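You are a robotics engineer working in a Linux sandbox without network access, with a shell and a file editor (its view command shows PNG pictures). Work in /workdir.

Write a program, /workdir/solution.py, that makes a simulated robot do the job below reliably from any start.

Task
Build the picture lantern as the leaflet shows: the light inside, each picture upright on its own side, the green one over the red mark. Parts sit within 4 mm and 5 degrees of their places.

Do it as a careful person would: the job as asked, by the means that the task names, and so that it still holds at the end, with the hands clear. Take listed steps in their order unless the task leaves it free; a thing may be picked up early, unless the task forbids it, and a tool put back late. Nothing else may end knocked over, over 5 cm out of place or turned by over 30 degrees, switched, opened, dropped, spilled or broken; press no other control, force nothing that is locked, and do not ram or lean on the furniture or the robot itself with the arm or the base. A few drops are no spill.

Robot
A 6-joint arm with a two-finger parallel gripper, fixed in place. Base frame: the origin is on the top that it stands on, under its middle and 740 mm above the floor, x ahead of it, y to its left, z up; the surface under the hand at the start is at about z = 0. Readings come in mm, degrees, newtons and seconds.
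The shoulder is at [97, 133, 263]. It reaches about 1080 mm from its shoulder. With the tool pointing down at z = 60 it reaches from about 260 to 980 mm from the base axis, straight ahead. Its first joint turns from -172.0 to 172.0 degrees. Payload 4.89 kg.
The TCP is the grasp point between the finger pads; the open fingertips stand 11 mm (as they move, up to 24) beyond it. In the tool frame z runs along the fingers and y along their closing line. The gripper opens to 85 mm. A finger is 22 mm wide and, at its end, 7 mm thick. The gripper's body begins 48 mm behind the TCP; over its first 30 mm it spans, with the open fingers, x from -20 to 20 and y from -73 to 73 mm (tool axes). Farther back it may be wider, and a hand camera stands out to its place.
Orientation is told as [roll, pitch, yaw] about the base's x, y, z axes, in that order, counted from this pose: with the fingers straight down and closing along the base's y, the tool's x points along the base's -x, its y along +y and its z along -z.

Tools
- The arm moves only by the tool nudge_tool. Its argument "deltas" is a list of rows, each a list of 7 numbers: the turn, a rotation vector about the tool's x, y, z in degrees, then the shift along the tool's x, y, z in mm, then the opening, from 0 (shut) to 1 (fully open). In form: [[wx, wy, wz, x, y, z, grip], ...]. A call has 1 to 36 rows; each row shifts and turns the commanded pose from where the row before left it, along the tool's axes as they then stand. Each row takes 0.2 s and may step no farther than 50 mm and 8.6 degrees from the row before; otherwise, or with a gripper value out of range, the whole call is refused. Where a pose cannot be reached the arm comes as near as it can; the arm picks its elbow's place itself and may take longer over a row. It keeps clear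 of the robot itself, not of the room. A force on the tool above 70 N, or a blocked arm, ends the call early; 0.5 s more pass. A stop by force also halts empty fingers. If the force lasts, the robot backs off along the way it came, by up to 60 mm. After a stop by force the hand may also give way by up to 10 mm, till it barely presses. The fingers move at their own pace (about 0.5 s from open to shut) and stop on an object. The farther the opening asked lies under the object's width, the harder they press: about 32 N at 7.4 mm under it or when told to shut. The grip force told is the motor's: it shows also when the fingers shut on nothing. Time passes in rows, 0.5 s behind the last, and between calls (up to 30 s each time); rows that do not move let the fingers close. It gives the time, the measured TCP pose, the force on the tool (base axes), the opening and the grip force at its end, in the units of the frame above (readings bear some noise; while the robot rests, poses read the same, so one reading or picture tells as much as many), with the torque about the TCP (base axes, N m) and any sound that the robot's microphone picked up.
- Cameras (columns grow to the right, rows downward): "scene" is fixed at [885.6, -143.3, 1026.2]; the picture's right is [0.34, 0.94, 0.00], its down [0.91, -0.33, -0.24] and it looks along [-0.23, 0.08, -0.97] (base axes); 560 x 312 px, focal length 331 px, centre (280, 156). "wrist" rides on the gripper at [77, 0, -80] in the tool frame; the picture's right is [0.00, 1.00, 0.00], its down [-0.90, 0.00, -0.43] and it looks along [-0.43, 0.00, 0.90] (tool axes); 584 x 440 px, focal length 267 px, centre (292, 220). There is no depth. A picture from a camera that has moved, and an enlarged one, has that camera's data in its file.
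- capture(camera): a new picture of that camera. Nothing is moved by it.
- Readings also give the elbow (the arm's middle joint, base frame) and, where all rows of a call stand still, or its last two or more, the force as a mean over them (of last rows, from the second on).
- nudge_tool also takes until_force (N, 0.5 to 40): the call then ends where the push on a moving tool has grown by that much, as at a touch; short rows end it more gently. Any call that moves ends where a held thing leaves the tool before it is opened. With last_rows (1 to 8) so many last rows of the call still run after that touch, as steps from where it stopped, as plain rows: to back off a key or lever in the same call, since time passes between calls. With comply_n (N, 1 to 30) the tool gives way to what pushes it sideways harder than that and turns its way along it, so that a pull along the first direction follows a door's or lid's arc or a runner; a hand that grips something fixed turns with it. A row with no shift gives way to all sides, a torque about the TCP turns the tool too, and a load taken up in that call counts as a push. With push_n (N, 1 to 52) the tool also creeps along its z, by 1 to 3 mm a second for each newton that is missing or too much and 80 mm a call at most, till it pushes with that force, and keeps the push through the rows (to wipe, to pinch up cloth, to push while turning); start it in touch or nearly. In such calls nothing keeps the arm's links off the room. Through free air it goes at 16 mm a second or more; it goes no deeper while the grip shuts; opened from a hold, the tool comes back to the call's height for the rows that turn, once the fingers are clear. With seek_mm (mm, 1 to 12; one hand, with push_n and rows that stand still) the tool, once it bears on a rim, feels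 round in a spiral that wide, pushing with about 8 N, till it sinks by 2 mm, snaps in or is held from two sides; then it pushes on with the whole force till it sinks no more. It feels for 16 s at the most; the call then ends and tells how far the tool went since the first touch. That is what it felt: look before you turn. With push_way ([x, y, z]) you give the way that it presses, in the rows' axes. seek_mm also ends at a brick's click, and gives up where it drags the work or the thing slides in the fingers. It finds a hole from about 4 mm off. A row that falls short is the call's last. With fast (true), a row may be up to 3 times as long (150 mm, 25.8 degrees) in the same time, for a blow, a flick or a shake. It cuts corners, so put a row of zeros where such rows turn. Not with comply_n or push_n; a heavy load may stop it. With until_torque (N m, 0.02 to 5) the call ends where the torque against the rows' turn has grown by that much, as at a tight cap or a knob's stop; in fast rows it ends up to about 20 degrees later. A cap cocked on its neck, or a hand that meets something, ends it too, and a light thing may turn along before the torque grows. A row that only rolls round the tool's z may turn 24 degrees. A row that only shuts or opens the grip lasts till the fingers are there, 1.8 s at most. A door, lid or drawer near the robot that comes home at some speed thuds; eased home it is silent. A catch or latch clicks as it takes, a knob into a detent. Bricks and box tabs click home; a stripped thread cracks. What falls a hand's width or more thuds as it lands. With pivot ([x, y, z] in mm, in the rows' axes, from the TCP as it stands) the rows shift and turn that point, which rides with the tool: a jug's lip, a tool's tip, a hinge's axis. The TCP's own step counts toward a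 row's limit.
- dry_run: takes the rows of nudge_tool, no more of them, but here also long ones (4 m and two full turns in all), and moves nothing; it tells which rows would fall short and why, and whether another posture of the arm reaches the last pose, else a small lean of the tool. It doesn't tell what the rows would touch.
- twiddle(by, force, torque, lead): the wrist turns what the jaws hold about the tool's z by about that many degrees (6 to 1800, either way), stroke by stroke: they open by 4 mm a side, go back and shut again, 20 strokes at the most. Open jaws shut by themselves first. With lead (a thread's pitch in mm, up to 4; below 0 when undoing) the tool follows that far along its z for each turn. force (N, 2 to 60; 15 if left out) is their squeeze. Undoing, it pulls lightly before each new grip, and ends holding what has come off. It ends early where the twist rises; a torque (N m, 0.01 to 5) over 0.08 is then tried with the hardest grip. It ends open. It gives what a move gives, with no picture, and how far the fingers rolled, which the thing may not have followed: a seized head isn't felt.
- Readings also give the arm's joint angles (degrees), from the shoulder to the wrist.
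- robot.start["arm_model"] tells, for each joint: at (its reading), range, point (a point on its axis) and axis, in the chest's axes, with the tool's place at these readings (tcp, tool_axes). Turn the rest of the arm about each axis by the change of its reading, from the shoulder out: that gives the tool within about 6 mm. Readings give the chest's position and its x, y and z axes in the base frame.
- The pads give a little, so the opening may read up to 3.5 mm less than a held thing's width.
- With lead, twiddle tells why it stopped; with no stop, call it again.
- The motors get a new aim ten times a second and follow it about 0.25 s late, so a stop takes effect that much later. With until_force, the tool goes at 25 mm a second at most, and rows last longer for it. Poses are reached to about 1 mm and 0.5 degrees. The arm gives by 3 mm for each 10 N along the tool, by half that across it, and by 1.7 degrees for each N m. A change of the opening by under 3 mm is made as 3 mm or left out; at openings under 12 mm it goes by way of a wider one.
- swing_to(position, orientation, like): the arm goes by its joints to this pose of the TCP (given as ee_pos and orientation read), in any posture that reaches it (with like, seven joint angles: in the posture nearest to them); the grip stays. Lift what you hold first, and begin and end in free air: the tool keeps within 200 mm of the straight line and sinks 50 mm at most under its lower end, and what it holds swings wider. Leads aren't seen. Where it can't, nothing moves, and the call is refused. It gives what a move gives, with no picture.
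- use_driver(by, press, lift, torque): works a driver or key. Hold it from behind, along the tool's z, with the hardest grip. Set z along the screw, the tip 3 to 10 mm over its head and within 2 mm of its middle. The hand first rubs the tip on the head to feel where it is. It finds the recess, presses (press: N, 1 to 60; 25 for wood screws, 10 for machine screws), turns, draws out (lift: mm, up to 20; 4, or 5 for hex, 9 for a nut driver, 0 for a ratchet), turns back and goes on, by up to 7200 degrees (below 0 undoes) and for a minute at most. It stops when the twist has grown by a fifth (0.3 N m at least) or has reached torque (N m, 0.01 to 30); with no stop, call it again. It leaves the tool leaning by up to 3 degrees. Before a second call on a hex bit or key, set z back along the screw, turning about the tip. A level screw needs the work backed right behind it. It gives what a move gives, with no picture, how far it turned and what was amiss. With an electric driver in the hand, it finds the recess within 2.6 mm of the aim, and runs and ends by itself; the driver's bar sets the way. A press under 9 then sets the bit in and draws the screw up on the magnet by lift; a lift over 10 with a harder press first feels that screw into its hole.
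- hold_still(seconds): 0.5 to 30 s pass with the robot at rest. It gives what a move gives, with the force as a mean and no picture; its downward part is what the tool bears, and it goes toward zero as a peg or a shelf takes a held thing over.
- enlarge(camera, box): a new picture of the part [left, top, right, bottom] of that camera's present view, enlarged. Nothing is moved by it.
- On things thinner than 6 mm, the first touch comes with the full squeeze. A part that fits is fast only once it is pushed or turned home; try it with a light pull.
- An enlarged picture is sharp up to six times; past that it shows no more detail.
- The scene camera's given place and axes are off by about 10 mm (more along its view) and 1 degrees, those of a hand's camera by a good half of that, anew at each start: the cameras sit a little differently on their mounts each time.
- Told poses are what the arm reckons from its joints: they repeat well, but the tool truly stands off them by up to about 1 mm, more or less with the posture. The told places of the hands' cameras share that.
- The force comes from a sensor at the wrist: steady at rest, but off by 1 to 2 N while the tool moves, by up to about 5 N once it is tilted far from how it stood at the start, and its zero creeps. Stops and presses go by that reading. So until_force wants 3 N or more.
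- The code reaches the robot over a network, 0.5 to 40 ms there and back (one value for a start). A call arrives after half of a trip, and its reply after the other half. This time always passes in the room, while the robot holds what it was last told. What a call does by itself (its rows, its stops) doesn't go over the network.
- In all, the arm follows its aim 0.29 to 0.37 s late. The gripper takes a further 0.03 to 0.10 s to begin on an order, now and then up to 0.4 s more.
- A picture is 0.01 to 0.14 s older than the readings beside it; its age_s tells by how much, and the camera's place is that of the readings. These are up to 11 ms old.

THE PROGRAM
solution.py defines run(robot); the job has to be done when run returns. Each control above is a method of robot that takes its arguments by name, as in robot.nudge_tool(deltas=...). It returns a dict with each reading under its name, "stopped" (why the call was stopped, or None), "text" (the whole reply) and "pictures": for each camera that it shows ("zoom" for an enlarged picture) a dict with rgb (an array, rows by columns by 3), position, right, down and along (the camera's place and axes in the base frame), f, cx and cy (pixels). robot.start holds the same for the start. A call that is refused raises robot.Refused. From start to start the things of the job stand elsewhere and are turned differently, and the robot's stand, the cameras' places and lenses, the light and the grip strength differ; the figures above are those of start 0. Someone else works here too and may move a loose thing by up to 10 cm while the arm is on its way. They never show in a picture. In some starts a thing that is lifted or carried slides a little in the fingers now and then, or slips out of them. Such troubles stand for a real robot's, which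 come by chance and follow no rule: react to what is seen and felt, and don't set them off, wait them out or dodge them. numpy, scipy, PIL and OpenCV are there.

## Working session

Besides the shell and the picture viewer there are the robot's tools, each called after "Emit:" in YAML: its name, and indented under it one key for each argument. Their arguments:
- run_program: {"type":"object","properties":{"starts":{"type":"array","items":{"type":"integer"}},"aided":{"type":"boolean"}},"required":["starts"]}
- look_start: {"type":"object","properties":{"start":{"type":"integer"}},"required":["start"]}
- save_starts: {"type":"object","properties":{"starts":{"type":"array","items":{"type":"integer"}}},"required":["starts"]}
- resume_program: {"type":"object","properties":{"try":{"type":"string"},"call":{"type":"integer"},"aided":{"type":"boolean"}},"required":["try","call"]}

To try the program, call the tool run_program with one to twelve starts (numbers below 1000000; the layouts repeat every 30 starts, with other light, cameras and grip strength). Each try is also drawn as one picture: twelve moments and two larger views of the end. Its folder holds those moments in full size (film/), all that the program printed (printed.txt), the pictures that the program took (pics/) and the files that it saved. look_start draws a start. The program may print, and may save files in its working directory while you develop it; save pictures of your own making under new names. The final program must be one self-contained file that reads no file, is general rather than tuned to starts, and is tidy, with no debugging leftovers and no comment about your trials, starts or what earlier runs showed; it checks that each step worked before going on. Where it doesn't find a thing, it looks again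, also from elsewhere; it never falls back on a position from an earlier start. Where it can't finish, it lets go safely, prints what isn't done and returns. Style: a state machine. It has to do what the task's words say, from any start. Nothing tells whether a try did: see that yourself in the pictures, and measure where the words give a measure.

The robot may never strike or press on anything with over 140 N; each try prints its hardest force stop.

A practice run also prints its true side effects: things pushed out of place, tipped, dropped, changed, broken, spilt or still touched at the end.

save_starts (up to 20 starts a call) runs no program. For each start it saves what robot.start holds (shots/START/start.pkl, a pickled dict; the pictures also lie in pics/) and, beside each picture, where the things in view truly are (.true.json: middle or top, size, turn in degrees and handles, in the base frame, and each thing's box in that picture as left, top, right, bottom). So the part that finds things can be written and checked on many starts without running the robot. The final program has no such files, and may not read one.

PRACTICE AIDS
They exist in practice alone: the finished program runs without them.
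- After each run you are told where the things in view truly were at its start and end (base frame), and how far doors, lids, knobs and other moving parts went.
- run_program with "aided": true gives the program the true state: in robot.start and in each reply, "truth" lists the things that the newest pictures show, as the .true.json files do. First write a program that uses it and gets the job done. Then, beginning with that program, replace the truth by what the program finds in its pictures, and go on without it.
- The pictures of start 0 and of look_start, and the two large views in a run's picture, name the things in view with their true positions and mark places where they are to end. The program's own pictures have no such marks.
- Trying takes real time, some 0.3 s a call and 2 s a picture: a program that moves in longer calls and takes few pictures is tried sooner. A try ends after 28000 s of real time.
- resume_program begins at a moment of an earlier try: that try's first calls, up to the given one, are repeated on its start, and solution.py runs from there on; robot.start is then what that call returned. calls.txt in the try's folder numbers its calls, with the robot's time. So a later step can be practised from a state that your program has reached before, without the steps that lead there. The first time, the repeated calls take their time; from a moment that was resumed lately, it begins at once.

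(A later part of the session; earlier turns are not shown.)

```bash
cd /workdir && cat src/c_vision.py
```

```text
# ------------------------------------------------------------------ vision

# Weights of red, green and blue in which a thing stands out from what lies around it.
DARK, BLACK, RED, GREY, WHITE, PALE = np.float32([(-1.5, 0, 0.75), (-0.5, -0.5, 0), (1, -1, 0), (-1, 0, 1), (0, 0, 1),
                                                  (0.1, 0.45, 0.45)])


def circle(radius, height, count=36):
    return np.array([at_height(radius * heading(angle), height) for angle in np.arange(count) * 360 / count])


def border(half_x, half_y, height, margin=0.0, count=4):
    """Points along a rectangle's sides, set out from them by the margin."""
    shares = np.linspace(-0.75, 0.75, count)
    return np.vstack([grid((-half_x - margin, half_x + margin), shares * half_y, (height,)),
                      grid(shares * half_x, (-half_y - margin, half_y + margin), (height,))])


def falling(profiles, blur):
    """How steeply half-pixel profiles fall, to the pixel."""
    return -2 * gaussian_filter1d(profiles, 2 * blur, axis=1, order=1, mode='nearest')


@dataclass
class Shape:
    """A convex body, with the tones that show its edges.

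    To be searched for, it needs pairs of points on and beside it, which differ by the contrast in its tone.
    The lower edges of a sunk shape are not to be trusted.
    """
    corners: np.ndarray
    edge_tones: tuple
    tone: np.ndarray = None
    inner: np.ndarray = None
    outer: np.ndarray = None
    contrast: float = 0.4
    dim: float = 8.0
    period: float = 90.0
    sunk: bool = False
    side_points: int = 1
    grooved: bool = False
    offset: tuple = (0, 0, 0)
    bulk: np.ndarray = None
    boxes: list = None
    lies: bool = False

    def __post_init__(self):
        if self.bulk is None:
            self.bulk = self.corners
        if self.boxes is None:
            self.boxes = [grid(*zip(self.bulk.min(0), self.bulk.max(0)))]

    @property
    def middle(self):
        return (self.bulk.min(0) + self.bulk.max(0)) / 2

    @property
    def rest(self):
        """How it is turned when it has fallen on the table."""
        return pose(roll=90 * self.lies)

    def above(self, height):
        """What shows of the shape when it stands this deep in something."""
        return replace(self, corners=np.maximum(self.corners, (-np.inf, -np.inf, height)), sunk=True)


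@dataclass
class Match:
    """A fitted pose, the share of its outline that was in view, and the share of that which lay on an edge.

    The merit ranks it among others.
    """
    frame: np.ndarray
    seen: float
    support: float
    merit: float

    def holds(self, support=0.6, seen=0.4):
        return self.support >= support and self.seen >= seen


class View:
    """A picture with its camera and a mask of the pixels that nothing known hides."""

    def __init__(self, picture, mount=np.eye(4)):
        self.rgb = picture['rgb'].astype(np.float32)
        self.told = pose(picture['position'])
        axes = np.column_stack([picture[name] for name in ('right', 'down', 'along')])
        self.told[:3, :3] = Rotation.from_matrix(axes).as_matrix()
        self.camera = self.told @ mount
        self.focal = picture['f']
        self.centre = np.array([picture['cx'], picture['cy']]) - 0.5
        self.free = np.pad(np.ones(np.subtract(self.rgb.shape[:2], 4), np.uint8), 2)

    def project(self, points, camera=None):
        local = carry(inverse(self.camera if camera is None else camera), points)
        return self.centre + self.focal * local[..., :2] / np.maximum(local[..., 2:], 1.0)

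    def behind(self, solids):
        """The same view with these convex things masked."""
        other = copy.copy(self)
        other.free = self.free.copy()
        for solid in solids:
            hull = cv2.convexHull(np.int32(np.clip(self.project(solid), -30000, 30000)))
            cv2.fillConvexPoly(other.free, hull, 0)
        return other

    def pick(self, image, pixels):
        rows = np.clip(np.rint(pixels[..., 1]), 0, image.shape[0] - 1).astype(np.intp)
        columns = np.clip(np.rint(pixels[..., 0]), 0, image.shape[1] - 1).astype(np.intp)
        return image[rows, columns]

    def shows(self, points):
        return self.pick(self.free, self.project(points)) > 0

    def colours(self, points):
        """Logarithmic colours, whose differences don't depend on exposure or cast."""
        return np.log(self.pick(cv2.blur(self.rgb, (3, 3)), self.project(points)) + 8)

    def scores(self, shape, frames):
        """From -1 to 1: how well the shape stands out at each of these poses."""
        image = np.log(cv2.blur(self.rgb, (3, 3)) + shape.dim) @ shape.tone
        image[self.free == 0] = np.nan
        scores = []
        for some in np.array_split(frames, 1 + len(frames) // 4000):
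            inner, outer = (self.pick(image, self.project(carry_each(some, points)))
                            for points in (shape.inner, shape.outer))
            votes = np.clip((inner - outer) / shape.contrast, -1, 1)
            scores.append(np.nansum(votes, 1) / np.maximum(np.isfinite(votes).sum(1), 0.7 * len(shape.inner)))
        return np.concatenate(scores)

    def search(self, shape, around, reach, step, yaws, count=3):
        """The best distinct poses of a standing shape within reach of a point, each with its score."""
        shifts = grid(span(reach, step), span(reach, step), (0,))
        shifts = shifts[np.linalg.norm(shifts, axis=1) <= reach + step / 2]
        moves = screws(np.hstack([shifts, 0 * shifts]))
        table = np.array([self.scores(shape, moves @ pose(around, yaw)) for yaw in yaws])
        found = []
        for _ in range(count):
            near_best = np.argwhere(table >= table.max() - 0.02)
            turn, index = np.unravel_index(table.argmax(), table.shape)
            ties = near_best[np.linalg.norm(shifts[near_best[:, 1]] - shifts[index], axis=1) < 3 * step]
            yaw = np.mean(nearest(np.asarray(yaws)[ties[:, 0]], yaws[turn], shape.period))
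            found.append((table.max(), pose(around + shifts[ties[:, 1]].mean(0), yaw)))
            table[:, np.linalg.norm(shifts - shifts[index], axis=1) < 4 * step] = -1
        return found

    def outline(self, shape, frame):
        """Points of the shape along its silhouette, with their outward directions in the picture."""
        pixels = self.project(carry(frame, shape.corners + shape.offset))
        ring = cv2.convexHull(np.float32(pixels), returnPoints=False).ravel()
        low = shape.corners[:, 2] < shape.corners[:, 2].min() + 0.1
        points, normals = [], []
        for first, second in zip(ring, np.roll(ring, -1)):
            side = pixels[second] - pixels[first]
            if (shape.sunk and low[first] and low[second]) or length(side) < 1:
                continue
            normal = np.array([side[1], -side[0]]) / length(side)
            normal *= np.sign(normal @ (pixels[first] - pixels.mean(0)))
            count = int(np.clip(length(side) / 4, shape.side_points, 24))
            for share in 0.04 + 0.92 * (np.arange(count) + 0.5) / count:
                points.append(shape.corners[first] + share * (shape.corners[second] - shape.corners[first]))
                normals.append(normal)
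        points, normals = np.reshape(points, (-1, 3)), np.reshape(normals, (-1, 2))
        if shape.grooved:
            aside = np.abs(points[:, :2]).min(1)
            points[aside < 1.7, :2] = np.clip(points[aside < 1.7, :2], -5, 5)
            plain = (aside < 1.7) | (aside > 4)
            points, normals = points[plain], normals[plain]
        return points + shape.offset, normals

    def trace(self, shape, frame, reach):
        """Looks across the silhouette, up to reach pixels, for the shape's edge."""
        points, normals = self.outline(shape, frame)
        pixels = self.project(carry(frame, points))
        offsets = span(reach + 8, 0.5)
        across = pixels[:, None] + normals[:, None] * offsets[:, None]
        along = (normals[:, ::-1] * (1, -1))[:, None]
        profile = np.mean([cv2.remap(self.rgb, np.float32(across + side * along), None, cv2.INTER_LINEAR,
                                     borderMode=cv2.BORDER_REPLICATE) for side in (-1, 0, 1)], 0)
        tones = np.transpose(shape.edge_tones)
        fall = falling(profile @ tones, 1)
        relative = np.log(profile + 10) @ tones
        sharpness = maximum_filter1d(falling(relative, 1) - falling(relative, 3.5), 7, axis=1)
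        peaks = (fall >= np.roll(fall, 1, 1)) & (fall > np.roll(fall, -1, 1)) & (fall > 2) & (sharpness > 0.015)
        peaks &= ((np.abs(offsets) <= reach) & (self.pick(self.free, across) > 0))[..., None]
        merit = np.where(peaks, sharpness * np.exp(-(offsets[:, None] / reach) ** 2), 0)
        step, tone = merit.max(2).argmax(1), merit.max(1).argmax(1)
        before, peak, after = (fall[np.arange(len(points)), step + by, tone] for by in (-1, 0, 1))
        offset = offsets[step] + 0.25 * (before - after) / np.minimum(before - 2 * peak + after, -1e-6)
        shown = self.pick(self.free, pixels) > 0
        found = shown & peaks.any((1, 2))
        edge = pixels + normals * offset[:, None]
        facing = np.rint(np.arctan2(*normals.T) * 2 / np.pi).astype(int) % 4
        return Edges(self, points[found], edge[found], normals[found], facing[found],
                     np.bincount(facing[shown], minlength=4), len(points))

    def scale_at(self, frame):
        """Pixels to the mm."""
        return self.focal / length(place_of(frame) - place_of(self.camera))


@dataclass
class Edges:
    """Points of a shape and the edge pixels found for them in one view.

    facing tells to which of the picture's four sides each is turned; shown counts the points in view by side.
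    """
    view: View
    points: np.ndarray
    pixels: np.ndarray
    normals: np.ndarray
    facing: np.ndarray
    shown: np.ndarray
    total: int

    def misses(self, frame, camera=None):
        return ((self.view.project(carry(frame, self.points), camera) - self.pixels) * self.normals).sum(1)


def judge(traced, frame, slack):
    """The Match for a pose; the outline's short sides weigh about as much as its long ones."""
    shown = sum(edges.shown for edges in traced)
    facing = np.concatenate([edges.facing for edges in traced])
    misses = np.concatenate([edges.misses(frame) for edges in traced]) / slack
    weights = (np.minimum(shown, 8) / np.maximum(shown, 1))[facing] / max(np.minimum(shown, 8).sum(), 1)
    seen = shown.sum() / max(sum(edges.total for edges in traced), 1)
    return Match(frame, seen, support=weights @ (np.abs(misses) < 1), merit=weights @ (1 / (1 + 4 * misses ** 2)))


def narrowing(first, last):
    """Search ranges that shrink from the first to the last."""
    return np.geomspace(max(first, last), last, 2 + int(np.log2(max(first / last, 1)) * 1.5))


def robust_solution(misses, values, reach):
    """The values, each of which is expected within 1 of zero, that leave the most misses small."""
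    scale = max(0.6, reach / 4)
    steps = np.eye(len(values))
    for _ in range(6):
        miss = misses(values)
        slopes = np.column_stack([(misses(values + 1e-3 * step) - miss) / 1e-3 for step in steps])
        weighted = slopes.T / (scale ** 2 + miss ** 2) / 4
        values = values - np.linalg.solve(weighted @ slopes + steps, weighted @ miss + values)
    return values


def fit(sights, guess, spread, error, pivot=None):
    """Fits a pose to the edges in pairs of a view and a shape.

    spread gives the freedom of its three shifts and three turns about the pivot, error how far off
    the outline may lie at first.
    """
    pivot = guess if pivot is None else pivot
    spread, rest = np.asarray(spread, float), inverse(pivot) @ guess
    free = np.eye(6)[spread > 0] * spread

    def frame_for(values):
        return pivot @ screw(values @ free) @ rest

    def misses(values):
        frame = frame_for(values)
        return np.concatenate([edges.misses(frame) for edges in traced])

    values = np.zeros(len(free))
    scale = max(view.scale_at(guess @ pose(shape.corners.mean(0))) for view, shape in sights)
    slack = max(1.5, 0.6 * scale)
    for reach in narrowing(error * scale, 1.6 * slack):
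        traced = [view.trace(shape, frame_for(values), reach) for view, shape in sights]
        values = robust_solution(misses, values, reach)
    match = judge(traced, frame_for(values), slack)
    return replace(match, merit=match.merit - 0.01 * values @ values)


def best(matches):
    return max(matches, key=lambda match: match.merit)


def spot(view, shape, around, reach, step, spread, yaws=None, count=3):
    """The matches of a shape within reach of a point, the best first."""
    if yaws is None:
        yaws = np.arange(0, shape.period, np.degrees(1.5 * step / np.abs(shape.corners[:, :2]).max()))
    ranked = []
    for score, guess in view.search(shape, around, reach, step, yaws, count):
        if score > 0.5:
            match = fit([(view, shape)], guess, spread, 1.5 * step)
            score = view.scores(shape, match.frame[None])[0]
            if score > 0.5 and match.holds(0.7):
                ranked.append((-score - match.support, len(ranked), match))
    return [match for *_, match in sorted(ranked)]


def standing_out(views, shape, frames):
    """The score of each pose in the views that show it best."""
    scores = np.sort([view.scores(shape, frames) for view in views], 0)[::-1]
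    return np.average(scores, 0, (1, 1, 0.3)[:len(views)])


def hunt(views, shape, around, reach):
    """A dozen poses, the best first, in which a fallen thing stands out in the views.

    They are bred from random poses near the table, most of which are close to the thing's pose at rest.
    """
    random = np.random.default_rng(0)
    count = int(20000 + 2 * reach ** 2)
    middle = pose(shape.middle)
    radius, side, lean, yaw, tilt, lift = random.random((6, count))
    zero = np.zeros(count)
    places = reach * np.sqrt(radius) * [np.cos(2 * np.pi * side), np.sin(2 * np.pi * side)]
    tilts = 95 * tilt ** 3 * [np.cos(2 * np.pi * lean), np.sin(2 * np.pi * lean)]
    frames = (pose(around) @ screws(np.c_[places.T, zero, zero, zero, 360 * yaw])
              @ screws(np.c_[zero, zero, zero, tilts.T, zero]) @ shape.rest @ inverse(middle))
    frames[:, 2, 3] += 30 * lift ** 2 - carry_each(frames, shape.bulk)[..., 2].min(1)

    def rate(frames):
        sunk = np.maximum(0, -3 - carry_each(frames, shape.bulk)[..., 2].min(1))
        return standing_out(views, shape, frames) - sunk / 50

    scores = rate(frames)
    for kept, stride in zip(np.geomspace(600, 12, 20).astype(int), np.geomspace(8, 0.7, 20)):
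        parents = frames[np.argsort(-scores)[:kept]]
        brood = 6000 // kept
        steps = stride * random.normal(size=(kept, brood, 6)) * (1, 1, 1, 1.3, 1.3, 1.3)
        steps *= random.random(steps.shape) < 0.6
        steps[:, 0] = 0
        children = np.repeat(parents, brood, 0) @ middle @ screws(steps.reshape(-1, 6)) @ inverse(middle)
        rated = rate(children)
        fittest = rated.reshape(kept, brood).argmax(1) + brood * np.arange(kept)
        frames, scores = children[fittest], rated[fittest]
    return list(frames[np.argsort(-scores)])


def calibrate(views, shape, frames):
    """How the camera sits on its mount, from several views of one thing that stands on the table.

    frames holds the thing's pose as each view shows it. Gives the mount and the thing's Match.
    """
    free = np.diag([8, 8, 8, 1, 1, 1, 20, 20, 0, 0, 0, 5.0])
    free = free[free.any(1)]
    traced = [view.trace(shape, frame, 4) for view, frame in zip(views, frames)]

    def unpack(values):
        return screw((values @ free)[:6]), upright(frames[0]) @ screw((values @ free)[6:])

    def misses(values):
        mount, frame = unpack(values)
        return np.concatenate([edges.misses(frame, edges.view.told @ mount) for edges in traced])

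    values = np.zeros(len(free))
    for reach in (40, 10, 4, 2.5):
        values = robust_solution(misses, values, reach)
        mount, frame = unpack(values)
        for view in views:
            view.camera = view.told @ mount
        if reach <= 10:
            traced = [view.trace(shape, frame, 4) for view in views]
    return mount, min((judge([edges], frame, 2) for edges in traced), key=lambda match: match.support)


class Eye:
    """The wrist camera."""

    def __init__(self, robot, arm):
        self.robot, self.arm = robot, arm
        self.whole = View(robot.start['pictures']['wrist'])
        self.seat = inverse(arm.pose) @ self.whole.told
        self.mount = np.eye(4)
        self.doubt = 14.0

    def viewpoint(self, target, yaw, distance, pitch=0.0, slant=15.0):
        """The tool pose from which the camera sees the target this far off, clear of the fingers."""
        tool = hand_pose((0, 0, 0), yaw, pitch)
        sight = distance * np.array([-np.sin(np.radians(slant)), 0, np.cos(np.radians(slant))])
        return shifted(tool, target - carry(tool, place_of(self.seat) + sight))

    def lined_up(self, tool, target, slant):
        """The tool pose, moved level and square to its closing line until the camera sees the target at this slant."""
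        normal = tool[:3, :3] @ (np.cos(np.radians(slant)), 0, np.sin(np.radians(slant)))
        way = np.cross(tool[:3, 1], Z)
        return shifted(tool, way * (normal @ (target - carry(tool, place_of(self.seat)))) / (normal @ way))

    def look(self, points=None, room=20.0, masked=True):
        """A new view with the hand masked; it is enlarged on the points, with room around them, if any are given."""
        if points is None:
            picture = self.robot.capture(camera='wrist')['pictures']['wrist']
        else:
            points = np.reshape(points, (-1, 1, 3)) + room * np.vstack([np.eye(3), -np.eye(3)])
            pixels = self.whole.project(points.reshape(-1, 3), self.arm.pose @ self.seat @ self.mount)
            full = np.array(self.whole.rgb.shape[1::-1])
            low, high = np.clip(pixels.min(0), 0, full), np.clip(pixels.max(0), 0, full)
            size = full * np.clip(np.max((high - low) / full), 0.25, 1)
            corner = np.clip((low + high - size) / 2, 0, full - size)
            box = [int(v) for v in (*corner, *(corner + size))]
            picture = self.robot.enlarge(camera='wrist', box=box)['pictures']['zoom']
        hand = hand_solids(self.arm.opening, self.doubt) if masked else []
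        return View(picture, self.mount).behind(carry(self.arm.pose, solid) for solid in hand)
```

```bash
cd /workdir && cat src/d_things.py
```

```text
# ------------------------------------------------------------------ things
# Each thing's frame lies under its middle, at its foot.

def rounded_square(half, radius, heights):
    corner = [(half - radius) * (X + Y) + radius * heading(angle) for angle in (0, 45, 90)]
    return np.vstack([carry(pose(Z * height, yaw), corner) for height in heights for yaw in (0, 90, 180, 270)])


def post_pairs():
    """Points in a post and points around it."""
    shaft = grid((-7, 7), (-7, 7), np.linspace(6, 114, 7))
    ends = grid((-7, 7), (-7, 7), (4, 116))
    beyond = np.sign(ends[:, 2:] - 60) * Z
    return (np.vstack([shaft, shaft, ends, ends]),
            np.vstack([shaft * (2, 2, 1), shaft * (3.2, 3.2, 1), ends + 12 * beyond, ends + 24 * beyond]))


def panel_pairs():
    """Points on a picture's background, and points beside it, on its motif and on the band along its foot."""
    sides, top = grid((-1, 1), (0,), (26, 44, 62, 80)), grid((-30, -15, 15, 30), (0,), (90,))
    band, motif = grid(np.linspace(-33, 33, 6), (0,), (6,)), grid((-2, 2), (0,), (47, 51))
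    pairs = [(grid((-32, 32), (0,), (22, 25, 28)), band + Z * rise) for rise in (-2, 3)]
    pairs.append((grid((-31, 31), (0,), (24, 80)), motif))
    for margin in (2.5, 7):
        pairs += [(sides * (39 - margin, 1, 1), sides * (39 + margin, 1, 1)), (top - Z * margin, top + Z * margin)]
    return map(np.vstack, zip(*pairs))


def tray_boxes():
    """The tray's floor, rim, post holders and picture slots."""
    return ([block(130, 100, 0, TRAY_FLOOR)]
            + [block(130, 1.5, 0, 9.5) + side * 98.5 * Y for side in (-1, 1)]
            + [block(1.5, 100, 0, 9.5) + side * 128.5 * X for side in (-1, 1)]
            + [carry(holder, block(14, 14, 0, 18)) for holder in POST_HOLDERS]
            + [carry(slot, block(43, 5, 0, 14)) for slot in PANEL_SLOTS])


TABLE = block(2000, 2000, -500, 0)
TRAY_FLOOR = 4.0
POST_HOLDERS = [pose((x, y, TRAY_FLOOR)) for x in (-95, -37) for y in (-45, 45)]
PANEL_SLOTS = [pose((66, y, TRAY_FLOOR)) for y in (-69, -23, 23, 69)]
RED_MARK = grid((-10, 0, 10), (-59,), (26,))
BOARD = pose((0, -20.5, 136), roll=59.3)
BOARD_CORNERS = carry(BOARD, grid((-210, 210), (-150, 150), (0,)))

LEAFLET = Shape(BOARD_CORNERS, (WHITE,), WHITE, carry(BOARD, border(210, 150, 0, -14, 10)),
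                carry(BOARD, border(210, 150, 0, 18, 10)), contrast=0.3, period=360,
                bulk=np.vstack([BOARD_CORNERS, grid((-210, 210), (97,), (0,))]),
                boxes=[carry(BOARD, block(210, 150, -10, 0))])
BASE = Shape(rounded_square(63, 4, (0, 26)), (GREY,), DARK, border(63, 63, 26, -8), border(63, 63, 14, 13),
             contrast=0.8, sunk=True, bulk=block(63, 63, 0, 26))
TRAY = Shape(block(130, 100, 0, 9.5), (GREY,), GREY, border(130, 100, 6, -10, 6), border(130, 100, 4, 12, 6),
             contrast=0.3, period=180, sunk=True, boxes=tray_boxes())
LIGHT = Shape(np.vstack([circle(25, 2), circle(25, 16.3), circle(21.3, 20)]), (WHITE, GREY), WHITE,
              circle(15, 22, 12), circle(36, 10, 12), contrast=0.3, period=15,
              bulk=np.vstack([circle(27, 0, 8), circle(25, 24, 8)]))
LIGHT_TOP = replace(LIGHT, corners=np.vstack([circle(24.6, 17.5), circle(21.3, 22)]))
ROOF = Shape(block(66, 66, 8, 11.5), (RED,), RED, border(66, 66, 16, -10), border(66, 66, 10, 10), contrast=0.7,
             bulk=np.vstack([block(66, 66, 0, 12), grid((-12, 12), (-12, 12), (60,))]))
POST = Shape(np.vstack([block(10, 10, 0, 117), block(9, 9, 117, 120)]), (BLACK,), BLACK, *post_pairs(),
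             contrast=0.6, dim=70, grooved=True, bulk=block(10, 10, 0, 120), lies=True)
PANEL = Shape(block(39, 1.5, 0, 90), (WHITE, GREY, 0.5 * BLACK), PALE, *panel_pairs(), contrast=0.2, period=180,
              side_points=6, boxes=[block(39, 3.5, 0, 90)], lies=True)


@dataclass(frozen=True, eq=False)
class Grasp:
    """A way to take a part."""
    local: np.ndarray  # the tool's pose in the part's frame
    width: float  # of the part between the fingers
    opening: float  # to take it and to let it go
    cost: float
    sideways: bool = False
    fall: float = 0.0  # how far the part may be left to slide into its seat, where the fingers can't follow


def top_grasps(height, width, opening, period, pitches=(0,)):
    return [Grasp(hand_pose(Z * height, yaw, pitch), width, opening, abs(pitch) / 3)
            for yaw in np.arange(0, 360, period) for pitch in pitches]


def side_grasps(heights, width, opening, yaws, bite, fall=0.0):
    """Grasps for a fallen part; the fingertips come from one side and reach beyond its middle by the bite."""
    grasps = []
    for height, yaw, side, slant in itertools.product(heights, yaws, (-1, 1), range(30, 151, 15)):
        tool = hand_pose((0, 0, 0), 0, side * slant)
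        tip = carry(tool, grid((-11, 11), (0,), (fingertip_reach(width),)))
        tool = shifted(tool, (-side * (bite + (side * tip[:, 0]).min()), 0, height - tip[:, 2].mean()))
        grasps.append(Grasp(pose(yaw=yaw) @ tool, width, opening, 10 + abs(height - heights[0]) / 30, True, fall))
    return grasps


@dataclass(frozen=True, eq=False)
class Kind:
    """How a kind of part is taken and seated."""
    grasps: list
    entry: float  # how far it goes into its seat
    play: float  # how far short of its seat it may be let go
    slant: float  # of the camera's line to the base, past the held part


LIGHTS = Kind(top_grasps(30, 50, 72, 15), entry=7, play=3, slant=7)
POSTS = Kind(top_grasps(106, 20, 40, 90) + side_grasps((94, 78, 60, 42, 26), 20, 40, (0, 90, 180, 270), 8),
             entry=20, play=16, slant=7)
PICTURES = Kind(top_grasps(81, 3, 16, 180, (0, 10, -10, 20, -20, 40, -40))
                + side_grasps((69, 57, 45, 33, 21, 13), 78, FULL_OPENING, (90, 270), 0.5, fall=55),
                entry=100, play=25, slant=9)
ROOFS = Kind(top_grasps(63, 24, 52, 90), entry=8, play=3.5, slant=-11)

# Each picture's side of the base, whose red mark is towards -y; its hue; the tone of its background.
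SIDES = {'blue': (180, (-1, 0, 1), GREY), 'orange': (-90, (2, -1, -1), PALE), 'yellow': (90, (1, 1, -2), PALE),
         'green': (0, (-1, 2, -1), PALE)}


def marked_side(view, frame):
    """The base's pose, turned so that the red mark is on its own side, or None if no mark shows."""
    turned = [frame @ pose(yaw=yaw) for yaw in (0, 90, 180, 270)]
    redness = [np.mean(view.colours(carry(each, RED_MARK)) @ RED) for each in turned]
    return turned[int(np.argmax(redness))] if max(redness) > np.median(redness) + 0.4 else None


def against_tray(view, frame, points):
    """The colours at points over the tray, compared with its own."""
    return view.colours(carry(frame, points)) - np.median(view.colours(carry(frame, TRAY.inner)), 0)


def bears_posts(view, frame):
    shafts = np.vstack([carry(holder, grid((0,), (0,), (60, 85, 110))) for holder in POST_HOLDERS])
    return np.mean(against_tray(view, frame, shafts).max(1) < -0.4) > 0.7


def slots_by_colour(view, frame):
    """The tray's slot for each picture, or None if the colours don't tell."""
    face = grid(span(24, 6), (0,), np.arange(40, 80, 5))
    tints = np.array([against_tray(view, frame, carry(slot, face)).mean(0) for slot in PANEL_SLOTS])
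    tints -= tints.mean(1, keepdims=True)
    hues = np.array([hue for _, hue, _ in SIDES.values()], float)
    likeness = hues @ tints.T / np.outer(np.linalg.norm(hues, axis=1), np.linalg.norm(tints, axis=1) + 0.05)
    pictures, slots = linear_sum_assignment(likeness, maximize=True)
    return [PANEL_SLOTS[slot] for slot in slots] if likeness[pictures, slots].min() > 0.4 else None


def bare_spots(view, around):
    """Places within easy reach where the view shows nothing but table, as it does around the base."""
    table = np.median(view.colours(around + circle(115, 0)) @ GREY)
    spots = around + grid(span(400, 40), span(400, 40), (0,))
    spots = spots[np.abs(np.linalg.norm(spots, axis=1) - 620) < 170]
    points = spots[:, None] + np.vstack([circle(radius, 0) for radius in (10, 30, 50, 70, 85)])
    bare = view.shows(points) & (np.abs(view.colours(points) @ GREY - table) < 0.2)
    return list(spots[bare.mean(1) > 0.98])


class Thing:
    """Something with a shape; its pose, once known, is kept relative to what bears it."""

    def __init__(self, name, shape):
        self.name, self.shape = name, shape
        self.local = self.bearer = None

    @property
    def frame(self):
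        return self.local if self.bearer is None else self.bearer.frame @ self.local

    @property
    def solid(self):
        return carry(self.frame, self.shape.bulk)

    def put(self, frame, bearer=None):
        self.bearer = bearer
        self.local = frame if bearer is None else inverse(bearer.frame) @ frame


class Part(Thing):
    """A part of the lantern, with its seat on the base and the pose that it was last taken or missed from."""

    def __init__(self, name, kind, shape, seat):
        super().__init__(name, shape)
        self.kind, self.seat = kind, seat
        self.origin = None

    def showing(self, frame):
        """What shows of it where it rests at this pose."""
        if self.kind is LIGHTS:
            return LIGHT_TOP
        return self.shape.above(20) if self.shape.lies and tilt_of(frame) < 15 else self.shape

    def seats(self):
        return [self.seat @ pose(yaw=yaw) for yaw in np.arange(0, 360, self.shape.period)]


class Scene:
    """What is known of the things on the table. The parts are listed in the order of the leaflet's steps."""

    def __init__(self):
        self.leaflet, self.base, self.tray = Thing('leaflet', LEAFLET), Thing('base', BASE), Thing('tray', TRAY)
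        self.light = Part('light', LIGHTS, LIGHT, pose(Z * 26))
        self.posts = [Part('post %d' % number, POSTS, POST, pose((x, y, 6)))
                      for number, (x, y) in enumerate(grid((-45, 45), (45, -45)), 1)]
        self.pictures = [Part('%s picture' % colour, PICTURES, replace(PANEL, tone=tone),
                              pose(Z * 26, side) @ pose(-45 * Y)) for colour, (side, _, tone) in SIDES.items()]
        self.roof = Part('roof', ROOFS, ROOF, pose(Z * 118))
        self.parts = [self.light, *self.posts, *self.pictures, self.roof]

    def known(self, *but):
        things = [self.leaflet, self.base, self.tray] + self.parts
        return [thing for thing in things if thing.local is not None and thing not in but]

    def hiding(self, view, *but):
        """The view with all known things masked but these and the tray."""
        return view.behind(thing.solid for thing in self.known(self.tray, *but))

    def obstacles(self, *but):
        return np.vstack([[TABLE]] + [carry(thing.frame, thing.shape.boxes) for thing in self.known(*but)])

    def sits(self, part, frame):
        """Whether the part is in its place at this pose."""
        middle = pose(part.shape.middle)
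        offs = [unscrew(inverse(self.base.frame @ seat @ middle) @ frame @ middle) for seat in part.seats()]
        turn = slice(3, 5 if part.kind is LIGHTS else 6)
        return any(length(off[:3]) < 3.8 and length(off[turn]) < 4.5 for off in offs)
```

```bash
cd /workdir && cat src/e_plan.py
```

```text
# ---------------------------------------------------------------- planning

def slant_of(tool):
    return 180 - tilt_of(tool)


def way_out(tool):
    """The steepest way up that keeps the open fingers beside what lies between them."""
    return unit(Z - tool[:3, 1] * tool[2, 1])


class Planner:
    """Chooses grasps, seats and ways that are within reach and keep the hand clear of the known things."""

    MOST_SLANT = 65.0
    SWEEP = np.array([0, 12, 28, 50, 80.0])

    def __init__(self, arm, scene):
        self.arm, self.scene = arm, scene

    def clear_height(self, goal=None):
        """The TCP's height at which the hand, with what it holds, passes over all but the leaflet."""
        held = [part for part in self.scene.parts if part.bearer is self.arm]
        top = max([126] + [thing.solid[:, 2].max() for thing in self.scene.known(self.scene.leaflet, *held)])
        points = np.vstack([*hand_boxes(10)] + [carry(part.local, part.shape.bulk) for part in held])
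        tools = [self.arm.aim] if goal is None else [self.arm.aim, goal]
        return top + 24 - min((points @ tool[2, :3]).min() for tool in tools)

    def route(self, goal):
        return self.arm.route(goal, self.clear_height(goal))

    def passable(self, *goals):
        """Whether the arm can go by way of these poses, past the leaflet."""
        arm, leaflet = self.arm, self.scene.leaflet
        poses = [step for start, goal in zip((arm.aim,) + goals, goals) for step in arm.path(start, goal, 300)]
        boxes = np.vstack([arm.boxes(tool, 40) for tool in poses])
        return gap(boxes, carry(leaflet.frame, LEAFLET.boxes)) > 5 and arm.reaches(*goals)

    def usable(self, tool):
        arm = self.arm
        return slant_of(tool) < self.MOST_SLANT and arm.twist(tool) < arm.MOST_TWIST and arm.overreach(tool) < 15

    def effort(self, tool):
        return self.arm.twist(tool) / 60 + (slant_of(tool) / 35) ** 2

    def clearance(self, part, grasp, tool, up, lowest):
        """How far the hand stays from all but the part, open or shut, from a height over this pose upwards."""
        opened = self.arm.boxes(tool, grasp.opening) + (lowest + self.SWEEP)[:, None, None, None] * up
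        shut = self.arm.boxes(tool, grasp.width) + lowest * up
        return gap(np.vstack([*opened, shut]), self.scene.obstacles(part))

    def picks(self, part, frame, grasps):
        """The grasps that can take the part at this pose, each with its cost."""
        for grasp in grasps:
            tool = frame @ grasp.local
            if not self.usable(tool) or abs(tool[2, 1]) > 0.75:
                continue
            own = gap(carry(grasp.local, hand_boxes(grasp.opening)), np.array(part.shape.boxes))
            room = self.clearance(part, grasp, tool, way_out(tool), 4)
            if min(own, room) > 2.5 if grasp.sideways else room > -2:
                yield grasp.cost + self.effort(tool) + max(0, 12 - room) / 2, grasp

    def seats(self, part, grasp, in_hand):
        """The turns in which the part can be seated, the best first, each with the height at which to stop."""
        base, options = self.scene.base.frame, []
        for seat in part.seats():
            tool = base @ seat @ inverse(in_hand)
            if not self.usable(tool):
                continue
            stops = np.arange(0, grasp.fall + 1, 2.5)
            stop = next((stop for stop in stops
                         if not grasp.sideways or self.clearance(part, grasp, tool, Z, stop) > 2.5), None)
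            if stop is not None:
                outward = tool[:3, 0] @ (place_of(tool) - place_of(base)) > 1
                aside = outward if part.kind is POSTS else part.kind is PICTURES and seat[0, :2] @ part.seat[0, :2] < 0
                options.append((self.effort(tool) + 5 * (aside and not grasp.sideways) + stop / 10, seat, stop))
        return sorted(options, key=lambda option: option[0])

    def grasp(self, part, failed):
        """The best grasp within reach; one with which the part can go straight to its seat comes first."""
        options = []
        for cost, grasp in self.picks(part, part.frame, part.kind.grasps):
            onward = self.seats(part, grasp, inverse(grasp.local))[0:1] if grasp.sideways else [(0,)]
            options.append((cost + (onward[0][0] if onward else 25) + 8 * failed[grasp], grasp))
        for _, grasp in sorted(options, key=lambda option: option[0]):
            tool = part.frame @ grasp.local
            if self.passable(*self.route(lifted(tool, self.clear_height(tool))), tool, shifted(tool, Z * 125)):
                return grasp
        return None

    def seat(self, part, grasp):
        """The held part's seat on the base and the height at which to stop, or None."""
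        for _, seat, stop in self.seats(part, grasp, part.local):
            if self.passable(*self.route(self.scene.base.frame @ seat @ inverse(part.local))):
                return seat, stop
        return None

    def resting_place(self, part, grasp, spots):
        """A pose on one of these spots in which the held part can be laid down, and then be taken to its seat."""
        onward = [each for each in part.kind.grasps if each.sideways and self.seats(part, each, inverse(each.local))]
        options = []
        for spot, turn, side in itertools.product(spots, span(90, 30), np.arange(0, 360, part.shape.period)):
            frame = pose(spot, bearing(spot) + 90 + turn) @ part.shape.rest @ pose(-part.shape.middle, side)
            frame = shifted(frame, -Z * carry(frame, part.shape.bulk)[:, 2].min())
            tool = frame @ inverse(part.local)
            if self.usable(tool):
                options.append((self.effort(tool) + abs(turn) / 60 + length(spot - self.arm.place) / 100, frame, tool))
        for _, frame, tool in sorted(options, key=lambda option: option[0]):
            if (self.clearance(part, grasp, tool, Z, 15) > 5 and any(self.picks(part, frame, onward))
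                    and self.passable(*self.route(tool))):
                return frame
        raise Trouble('there is no room to lay it down')
```

```bash
cd /workdir && cat src/f_task.py
```

```text
# ----------------------------------------------------------- state machine

class State(Enum):
    FIND_LEAFLET = auto()
    MOVE_LEAFLET = auto()
    FIND_BASE = auto()
    CALIBRATE = auto()
    SURVEY = auto()
    CHOOSE = auto()
    SEARCH = auto()
    APPROACH = auto()
    GRASP = auto()
    CARRY = auto()
    SEAT = auto()
    CHECK = auto()
    LAY_DOWN = auto()
    RECOVER = auto()
    RETURN_LEAFLET = auto()
    GIVE_UP = auto()
    DONE = auto()


OVER_LEAFLET = 430.0
OVER_PARTS = 175.0
SHOULDER_SWEEP = 250.0
ON_TABLE = (20, 20, 0, 0, 0, 10)
SEAT_AIMS = [0 * X, 0 * X, 1.5 * X, -1.5 * X, 1.5 * Y, -1.5 * Y, 3 * X, -3 * X]


class Builder:
    """Each state is a method that does its step, checks it and names the next state."""

    def __init__(self, robot):
        self.robot = robot
        self.arm = Arm(robot)
        self.eye = Eye(robot, self.arm)
        self.scene = Scene()
        self.plan = Planner(self.arm, self.scene)
        self.leaflet_shift = np.zeros(3)
        self.part = None  # the one being worked on
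        self.grip = None  # the Grasp chosen for it
        self.taken = None  # its pose in the hand when the fingers shut
        self.goal = None  # the tool's pose to take it or to seat it
        self.stop = 0.0  # how far over its seat it is let go
        self.lost_at = None  # where to look for it first
        self.bare_spots = []
        self.visits, self.troubles, self.failed = Counter(), Counter(), Counter()

    def run(self):
        state = State.FIND_LEAFLET
        while state is not State.DONE:
            self.visits[state, self.part] += 1
            try:
                if self.visits[state, self.part] > 30:
                    raise Trouble('there is no headway')
                state = getattr(self, state.name.lower())()
            except (Trouble, self.robot.Refused) as trouble:
                state = self.after_trouble(state, trouble)
        self.report()

    def after_trouble(self, state, trouble):
        print('%s%s: %s' % (state.name, ' (%s)' % self.part.name if self.part else '', trouble))
        self.troubles[state, self.part] += 1
        if self.troubles[state, self.part] >= (len(SEAT_AIMS) if self.part else 4):
            return State.DONE if state in (State.GIVE_UP, State.RETURN_LEAFLET) else State.GIVE_UP
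        return State.RECOVER if self.part and state is not State.GIVE_UP else state

    def report(self):
        missing = [part.name for part in self.scene.parts if part.bearer is not self.scene.base]
        if length(self.leaflet_shift) > 25:
            missing.append('leaflet back in its place')
        print('Not done: %s.' % ', '.join(missing) if missing else 'The lantern is built.')

    # ---- the leaflet, which may stand where the shoulder has to swing

    def find_leaflet(self):
        self.arm.rise(OVER_LEAFLET)
        for view in self.first_views():
            for match in spot(view, LEAFLET, 500 * X, 600, 20, (30, 30, 20, 2, 2, 10))[:1]:
                if self.face_leaflet(upright(match.frame)):
                    return State.MOVE_LEAFLET
        raise Trouble('the leaflet was not found')

    def first_views(self):
        yield View(self.robot.capture(camera='scene')['pictures']['scene'])
        for turn in (120, 40, -40, -120):
            self.arm.move(hand_pose(self.arm.place, self.arm.swing(self.arm.aim) + turn))
            yield self.eye.look()

    def face_leaflet(self, frame):
        """Looks at the leaflet from its front and notes its pose; tells whether it was there."""
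        self.arm.travel(hand_pose(carry(frame, (90, -90, OVER_LEAFLET)), yaw_of(frame) + 90, 5), OVER_LEAFLET)
        spread = (20, 20, self.eye.doubt, 1, 1, 10)
        for match in spot(self.eye.look(), LEAFLET, place_of(frame), 140, 10, spread, yaw_of(frame) + span(30, 4)):
            self.scene.leaflet.put(upright(match.frame))
            return True
        return False

    def slide_leaflet(self, by):
        """Takes the leaflet by its top edge and draws it over the table."""
        arm, leaflet = self.arm, self.scene.leaflet
        board = leaflet.frame @ BOARD
        up = board[:3, 1]
        grip = hand_pose(carry(board, (100, 156, -1.5)), yaw_of(leaflet.frame), roll=-30)
        arm.asked_opening = 60
        arm.move(shifted(grip, Z * 110), shifted(grip, up * 50))
        start = arm.place
        try:
            if arm.feel(-50 * up, 8, speed=25):
                raise Trouble('the fingers struck the leaflet')
            arm.set_opening(0)
            if not 1 < arm.opening < 8:
                raise Trouble('the leaflet is not between the fingers')
            arm.move(shifted(arm.aim, Z), shifted(arm.aim, Z + by), shifted(arm.aim, by), speed=60)
        finally:
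            moved = at_height(arm.place - start + 50 * up, 0) * (arm.asked_opening == 0)
            self.leaflet_shift += moved
            leaflet.put(shifted(leaflet.frame, moved))
            arm.set_opening(60)
            arm.move(shifted(arm.aim, up * 60), shifted(arm.aim, up * 60 + Z * 110))
            arm.asked_opening = FULL_OPENING

    def move_leaflet(self):
        frame = self.scene.leaflet.frame
        upper_part = carry(frame @ BOARD, grid(np.linspace(-210, 210, 15), (70, 110, 150), (0,))) - self.arm.shoulder
        away = heading(yaw_of(frame) + 15)
        for distance in range(0, 200, 10):
            if np.linalg.norm((upper_part + distance * away)[:, :2], axis=1).min() > SHOULDER_SWEEP:
                break
        if distance <= (20 if self.leaflet_shift.any() else 0):
            return State.FIND_BASE
        self.slide_leaflet((distance + 10) * away)
        return State.MOVE_LEAFLET if self.face_leaflet(self.scene.leaflet.frame) else State.FIND_LEAFLET

    def return_leaflet(self):
        self.part = None
        if length(self.leaflet_shift) <= 10:
            return State.DONE
        if not self.face_leaflet(self.scene.leaflet.frame):
            raise Trouble('the leaflet was not found')
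        self.slide_leaflet(-self.leaflet_shift)
        return State.RETURN_LEAFLET

    # ---- finding things

    def lookouts(self):
        """Goes to one high viewpoint after another in front of the leaflet, and gives the view from each."""
        leaflet = self.scene.leaflet
        desk = shifted(leaflet.frame, -self.leaflet_shift)
        for along, ahead, turn in ((0, 300, -90), (60, 380, 90), (-200, 330, -90), (250, 280, -90)):
            target = carry(desk, (along, -ahead, 0))
            for distance in (620, 520):
                tool = self.eye.viewpoint(target, yaw_of(desk) + turn, distance, pitch=-4 if turn < 0 else 15)
                if self.arm.reaches(*self.arm.route(tool, OVER_LEAFLET)):
                    self.arm.travel(tool, OVER_LEAFLET)
                    yield target, self.eye.look().behind([leaflet.solid])
                    break

    def find_base(self):
        for target, view in self.lookouts():
            for match in spot(view, BASE, target, 500, 10, ON_TABLE):
                frame = marked_side(view, match.frame)
                if frame is not None:
                    self.scene.base.put(frame)
                    return State.CALIBRATE
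        raise Trouble('the base was not found')

    def calibrate(self):
        """Finds how the wrist camera truly sits, from views of the base."""
        base, views, frames = self.scene.base, [], []
        first = nearest(yaw_of(base.frame), self.arm.swing(hand_pose(place_of(base.frame), 0)) - 90, 90)
        for turn, aside, height in ((90, 90, 280), (0, 0, 180), (90, -55, 180), (180, 0, 180)):
            over = pose(place_of(base.frame), first + turn)
            self.arm.travel(hand_pose(carry(over, (35, aside, height)), first + turn), OVER_PARTS)
            views.append(self.eye.look(base.solid, 25))
            matches = spot(views[-1], BASE, place_of(over), 40, 5, (20, 20, 10, 1, 1, 10),
                           yaw_of(base.frame) + span(8, 4), count=2)
            if not matches:
                return State.FIND_BASE
            frames.append(matches[0].frame)
        mount, match = calibrate(views, BASE, frames)
        frame = marked_side(views[1], match.frame)
        if frame is None or not match.holds():
            return State.FIND_BASE
        self.eye.mount, self.eye.doubt = mount, 1.0
        base.put(frame)
        return State.SURVEY

    def survey(self):
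        scene = self.scene
        for target, view in self.lookouts():
            if scene.tray.local is None:
                self.find_tray(view, target)
            for part in (scene.roof, scene.light):
                if part.local is None:
                    part.put(self.find_standing(part, view, target, 700))
            if all(part.local is not None for part in scene.parts):
                return State.CHOOSE
        raise Trouble('not all parts were found')

    def find_tray(self, view, around):
        """Finds the tray that bears the posts, and which picture stands in which of its slots."""
        scene = self.scene
        frames = [match.frame @ pose(yaw=turn) for match in spot(view, TRAY, around, 600, 10, ON_TABLE, count=4)
                  for turn in (0, 180)]
        for frame in [frame for frame in frames if bears_posts(view, frame)][:1]:
            view = self.eye.look(carry(frame, block(130, 100, 0, 100)), 10)
            frame = fit([(view, TRAY)], frame, ON_TABLE, 5).frame
            slots = slots_by_colour(view, frame)
            if slots:
                scene.tray.put(frame)
                for part, place in zip(scene.posts + scene.pictures, POST_HOLDERS + slots):
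                    part.put(frame @ place, scene.tray)

    def find_standing(self, part, view, around, reach):
        """The pose of the light or the roof where it stands on the table or on a tray, or None."""
        light = part.kind is LIGHTS
        matches = spot(self.scene.hiding(view, part), part.showing(np.eye(4)), at_height(around, 2), reach,
                       6 if light else 10, (20, 20, 2, 0, 0, 0 if light else 10), count=10)
        return next((match.frame for match in matches if match.holds(0.8, 0.6)), None)

    def track(self, thing, view):
        """Notes where the base or the tray now stands; tells whether it was found."""
        scene = self.scene
        posts = scene.posts if thing is scene.base and self.part is scene.roof else []

        def refit(frame, error):
            before = thing.frame
            thing.put(frame)
            sights = [(scene.hiding(view, thing, scene.base), thing.shape)]
            sights += [(scene.hiding(view, post), replace(POST.above(20), offset=place_of(post.seat)))
                       for post in posts]
            match = fit(sights, frame, (5, 5, 0, 0, 0, 2), error)
            thing.put(match.frame if match.holds(0.6, 0.15) else before)
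            return match.holds(0.6, 0.15)

        if refit(thing.frame, 4):
            return True
        view = self.eye.look()
        yaws = yaw_of(thing.frame) + span(40, 4)
        return any(refit(frame, 10) for _, frame in view.search(thing.shape, place_of(thing.frame), 130, 6, yaws))

    def search(self):
        """Looks for a part that is not where it was: over the whole table, then from three sides, then closely."""
        part, scene = self.part, self.scene
        self.arm.asked_opening = FULL_OPENING
        self.forget()
        target, view = next(self.lookouts(), (None, None))
        if view is None:
            raise Trouble('the table can not be overlooked')
        for thing in (scene.base, scene.tray):
            self.track(thing, view)
        self.bare_spots = bare_spots(scene.hiding(view), place_of(scene.base.frame))
        frame = None if part.shape.lies else self.find_standing(part, view, target, 700)
        if frame is None or self.troubles[State.SEARCH, part] % 2:
            places = [self.lost_at] + [place_of(thing.frame) for thing in (scene.base, scene.tray)] + [target]
            frame = self.locate(at_height(places[self.troubles[State.SEARCH, part] % 4], 0), 250).frame
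        match = self.locate(carry(frame, part.shape.middle), 30)
        if not match.holds(0.55, 0.3):
            raise Trouble('it was not found')
        if scene.sits(part, match.frame):
            part.put(scene.base.frame @ part.seat, scene.base)
            return State.CHOOSE
        part.put(match.frame)
        return State.APPROACH

    def forget(self):
        """Gives up the part's pose, and notes where to look for it."""
        part = self.part
        if part.local is not None:
            if part.bearer is not self.arm:
                part.origin = part.frame
            back = place_of(part.origin) - place_of(part.frame)
            self.lost_at = place_of(part.frame) + back * 50 / max(length(back[:2]), 100)
            part.put(None)

    def views_of(self, target, reach):
        """Views from three sides of what lies within reach of the target."""
        arm, views = self.arm, []
        for turn in (-110, 0, 110)[::1 if arm.angles(arm.aim)[0] < arm.swing(arm.aim) else -1]:
            for distance in 260 + reach + np.array([0, 100, 200]):
                tool = self.eye.viewpoint(target, arm.swing(hand_pose(target, 0)) + turn, distance, slant=17)
                route = self.plan.route(arm.drawn_in(tool))
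                if self.plan.passable(*route):
                    arm.move(*route)
                    views.append(self.scene.hiding(self.eye.look(target, reach + 65), self.scene.base))
                    break
        if len(views) < 2:
            raise Trouble('the camera does not get there')
        return views

    def locate(self, around, reach):
        """The best Match for the lost part within reach of a point, however it lies."""
        part, views = self.part, self.views_of(around, reach)
        matches = []
        for guess in hunt(views, part.shape, at_height(around, 0), reach) + [part.origin,
                                                                            self.scene.base.frame @ part.seat]:
            match = fit([(view, part.showing(guess)) for view in views], guess, (4, 4, 4, 4, 4, 4), 4,
                        pivot=guess @ pose(part.shape.middle))
            score = standing_out(views, part.shape, match.frame[None])[0]
            matches.append(replace(match, merit=match.merit + score, support=match.support * (score > 0.25)))
        return best(matches)

    # ---- one part after another

    def choose(self):
        self.part = next((part for part in self.scene.parts if part.bearer is not self.scene.base), None)
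        if self.part is None:
            return State.RETURN_LEAFLET
        return State.SEARCH if self.part.local is None else State.APPROACH

    def approach(self):
        """Brings the open hand right over the part, looking again after each move."""
        part, arm = self.part, self.arm
        self.grip = self.plan.grasp(part, self.failed)
        if self.grip is None:
            raise Trouble('there is no way to take it')
        arm.asked_opening = self.grip.opening
        tool = part.frame @ self.grip.local
        up = way_out(tool)
        arm.move(*self.plan.route(shifted(tool, up * max(OVER_PARTS - tool[2, 3], 55))))
        for _ in range(3):
            if not self.sight():
                return State.SEARCH
            self.goal = part.frame @ self.grip.local
            way = arm.place - place_of(self.goal)
            if length(np.cross(way, up)) > 8 or length(unscrew(inverse(arm.pose) @ self.goal)[3:]) > 6:
                return State.APPROACH
            if way @ up < 100:
                return State.GRASP
            if arm.steer(shifted(self.goal, up * 60), 8, speed=50):
                self.failed[self.grip] += 1
                raise Trouble('the hand met something on its way down')
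        raise Trouble('the hand did not get over it')

    def sight(self):
        """Measures the part from above; tells whether it was found."""
        part, scene = self.part, self.scene
        if part.bearer is scene.tray:
            before = part.frame
            view = self.eye.look(np.vstack([part.solid, scene.tray.solid]), 10)
            if not self.track(scene.tray, view):
                return False
            if length(place_of(part.frame) - place_of(before)) > 10:
                return True
            sights = [(scene.hiding(view, part, scene.base), part.showing(part.frame))]
            match = best(fit(sights, part.frame @ pose(roll=lean), (1.5, 1.5, 0.3, 1, 0.5, 1), 2)
                         for lean in (span(5, 1.7) if part.kind is PICTURES else (0,)))
        else:
            sights = [(scene.hiding(self.eye.look(part.solid, 25), part, scene.base), part.showing(part.frame))]
            spread = (3, 3, 1, 0.5, 0.5, 2) if part.shape.lies else (5, 5, 3, 0, 0, 3 * (part.kind is ROOFS))
            match = best(fit(sights, part.frame, spread, error, pivot=pose(carry(part.frame, part.shape.middle)))
                         for error in (2, 7))
        if match.holds(0.5 if part.kind is POSTS else 0.62, 0.2):
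            part.put(match.frame, part.bearer)
            return True
        return False

    def grasp(self):
        part, arm, grip = self.part, self.arm, self.grip
        up = way_out(self.goal)
        self.failed[grip] += 1
        arm.move(shifted(self.goal, up * (up @ (arm.place - place_of(self.goal)))), speed=50)
        if arm.steer(shifted(self.goal, up * 12), 6, speed=25):
            raise Trouble('the fingers met something')
        if grip.sideways:
            self.feel_for_ground(up)
        elif arm.steer(self.goal, 6):
            raise Trouble('the fingers met something')
        arm.set_opening(0)
        if not self.holding():
            raise Trouble('it is not between the fingers')
        self.failed[grip] -= 1
        part.origin = part.frame
        part.put(part.frame, arm)
        part.local = self.taken = self.centred(part.local)
        arm.shift(Z * 25, speed=40)
        return State.CARRY

    def feel_for_ground(self, up):
        """Takes the fingertips down to what the part lies on, and back by as much as they advance in shutting."""
        arm, grip = self.arm, self.grip
        arm.steer(shifted(self.goal, -5 * up), 4, speed=6)
        if (arm.place - place_of(self.goal)) @ up > 3:
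            raise Trouble('the fingers met something')
        arm.shift(-arm.aim[:3, 2] * (fingertip_reach(grip.width) - fingertip_reach(grip.opening)), speed=20)

    def centred(self, local):
        """The part's pose in the hand once the fingers have centred it and, if it has flat sides, squared it."""
        if self.part.shape.lies:
            face = local[:3, np.abs(local[1, :3]).argmax()]
            local = screw(np.r_[0, 0, 0, np.degrees(np.cross(face * np.sign(face[1]), Y))]) @ local
        return shifted(local, -Y * carry(local, Z * self.grip.local[2, 3])[1])

    def holding(self):
        return self.arm.asked_opening == 0 and max(1, self.grip.width - 4) < self.arm.opening < self.grip.width + 4

    def carry(self):
        """Takes the part to the base, and measures both."""
        part, arm, base = self.part, self.arm, self.scene.base
        choice = self.plan.seat(part, self.grip)
        if choice is None:
            return State.LAY_DOWN
        seat, self.stop = choice
        tool = base.frame @ seat @ inverse(part.local)
        height = self.plan.clear_height(tool)
        tool = self.eye.lined_up(lifted(tool, height), carry(base.frame, Z * 26), part.kind.slant)
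        arm.travel(arm.drawn_in(tool), height, speed=150)
        before = base.frame
        if not self.track(base, self.eye.look(base.solid, 15)):
            raise Trouble('the base is not in sight')
        if length(place_of(base.frame) - place_of(before)) > 10:
            return State.CARRY
        self.measure_held()
        self.goal = base.frame @ seat @ inverse(part.local)
        return State.SEAT

    def measure_held(self):
        """Finds how the part hangs in the fingers, in which it may have slid."""
        part, arm = self.part, self.arm
        if not self.holding():
            raise Trouble('it has left the fingers')
        sights = [(self.eye.look(np.vstack([part.solid, part.solid - 25 * Z]), 6, self.grip.width > 10), part.shape)]
        spread = (2, 1, 2, 1.5, 3, 1.5) if self.grip.sideways else (1.5, 1, 2, 0.5, 0.5 + (part.kind is not LIGHTS) / 2, 0.5)
        matches = [fit(sights, shifted(arm.pose @ self.taken, -slide * Z), spread, 3, pivot=arm.pose)
                   for slide in np.arange(0, 28, 4)]
        matches[0].merit += 0.04
        match = best(matches)
        if match.holds(0.6, 0.2):
            part.put(match.frame, arm)

    def seat(self):
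        """Feels the part down into its seat; after a miss it aims a little to one side."""
        part, arm = self.part, self.arm
        aside = unit(np.cross(self.goal[:3, 1], Z)), self.goal[:3, 1], Z
        goal = shifted(self.goal, SEAT_AIMS[self.troubles[State.SEAT, part] % len(SEAT_AIMS)] @ aside)
        foot, entry = place_of(part.local), part.kind.entry
        arm.move(lifted(goal, arm.place[2]), speed=100)
        for height, speed in ((entry + 16, 50), (entry + 6, 20), (entry - 4, 10)):
            if arm.steer(shifted(goal, Z * height), 6, speed, foot):
                break
        else:
            arm.feel(-Z * (entry - 4 - (self.stop or -6)), 9, speed=15)
        short = (carry(arm.pose, foot) - carry(goal, foot))[2] - self.stop
        slid = length(foot) - length(place_of(self.taken))
        if not self.holding() or short < -3.5 or (short > 3.5 and short + slid > part.kind.play):
            raise Trouble('it stopped %.0f mm over its seat' % short)
        part.put(self.goal @ part.local)
        self.let_go()
        return State.CHECK

    def let_go(self):
        self.arm.set_opening(self.grip.opening)
        self.arm.shift(way_out(self.arm.aim) * 35, speed=50)
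        self.arm.rise(self.plan.clear_height())

    def check(self):
        """Looks whether the part sits in its place."""
        part, arm, base = self.part, self.arm, self.scene.base
        if self.grip.sideways:
            arm.move(hand_pose(arm.place, arm.angles(arm.aim)[0]))
        view = self.eye.look(np.vstack([part.solid, base.solid]), 10)
        match = fit([(view, part.showing(part.frame))], part.frame, (2, 2, 2, 1, 1, 1), 3)
        if not (match.holds(0.5, 0.2) and self.scene.sits(part, match.frame)):
            print('CHECK (%s): it may not be in its place' % part.name)
            return State.SEARCH
        part.put(base.frame @ part.seat, base)
        return State.CHOOSE

    def lay_down(self):
        """Lays a part that can't be seated as it is held on the bare table, to take it anew."""
        self.set_down(self.plan.resting_place(self.part, self.grip, self.bare_spots))
        return State.APPROACH

    def set_down(self, frame):
        part, arm = self.part, self.arm
        goal = frame @ inverse(part.local)
        arm.move(*self.plan.route(lifted(goal, self.plan.clear_height(goal))), speed=150)
        if not arm.steer(shifted(goal, Z * 15), 6, speed=50):
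            arm.steer(shifted(goal, -Z * 5), 4, speed=8)
        if not self.holding() or arm.place[2] > goal[2, 3] + 20:
            raise Trouble('it did not get down')
        part.put(shifted(frame, at_height(arm.place - place_of(goal), 0)))
        self.let_go()

    def recover(self):
        """Gets the hand clear after a trouble, and goes on with what it holds or without."""
        part, arm = self.part, self.arm
        if part.bearer is arm and self.holding():
            arm.rise(self.plan.clear_height(), speed=50)
            return State.CARRY
        if part.bearer is not self.scene.tray:
            self.forget()
        if self.grip and arm.asked_opening == 0:
            arm.set_opening(self.grip.opening)
        arm.rise(self.plan.clear_height(), speed=50)
        return State.CHOOSE

    def give_up(self):
        """Puts back what the hand holds, and gets the hand clear."""
        part, arm = self.part, self.arm
        if part and part.bearer is arm and self.holding() and self.troubles[State.GIVE_UP, part] < 2:
            self.set_down(part.origin)
        arm.rise(self.plan.clear_height(), speed=50)
        return State.RETURN_LEAFLET


def run(robot):
    Builder(robot).run()
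```

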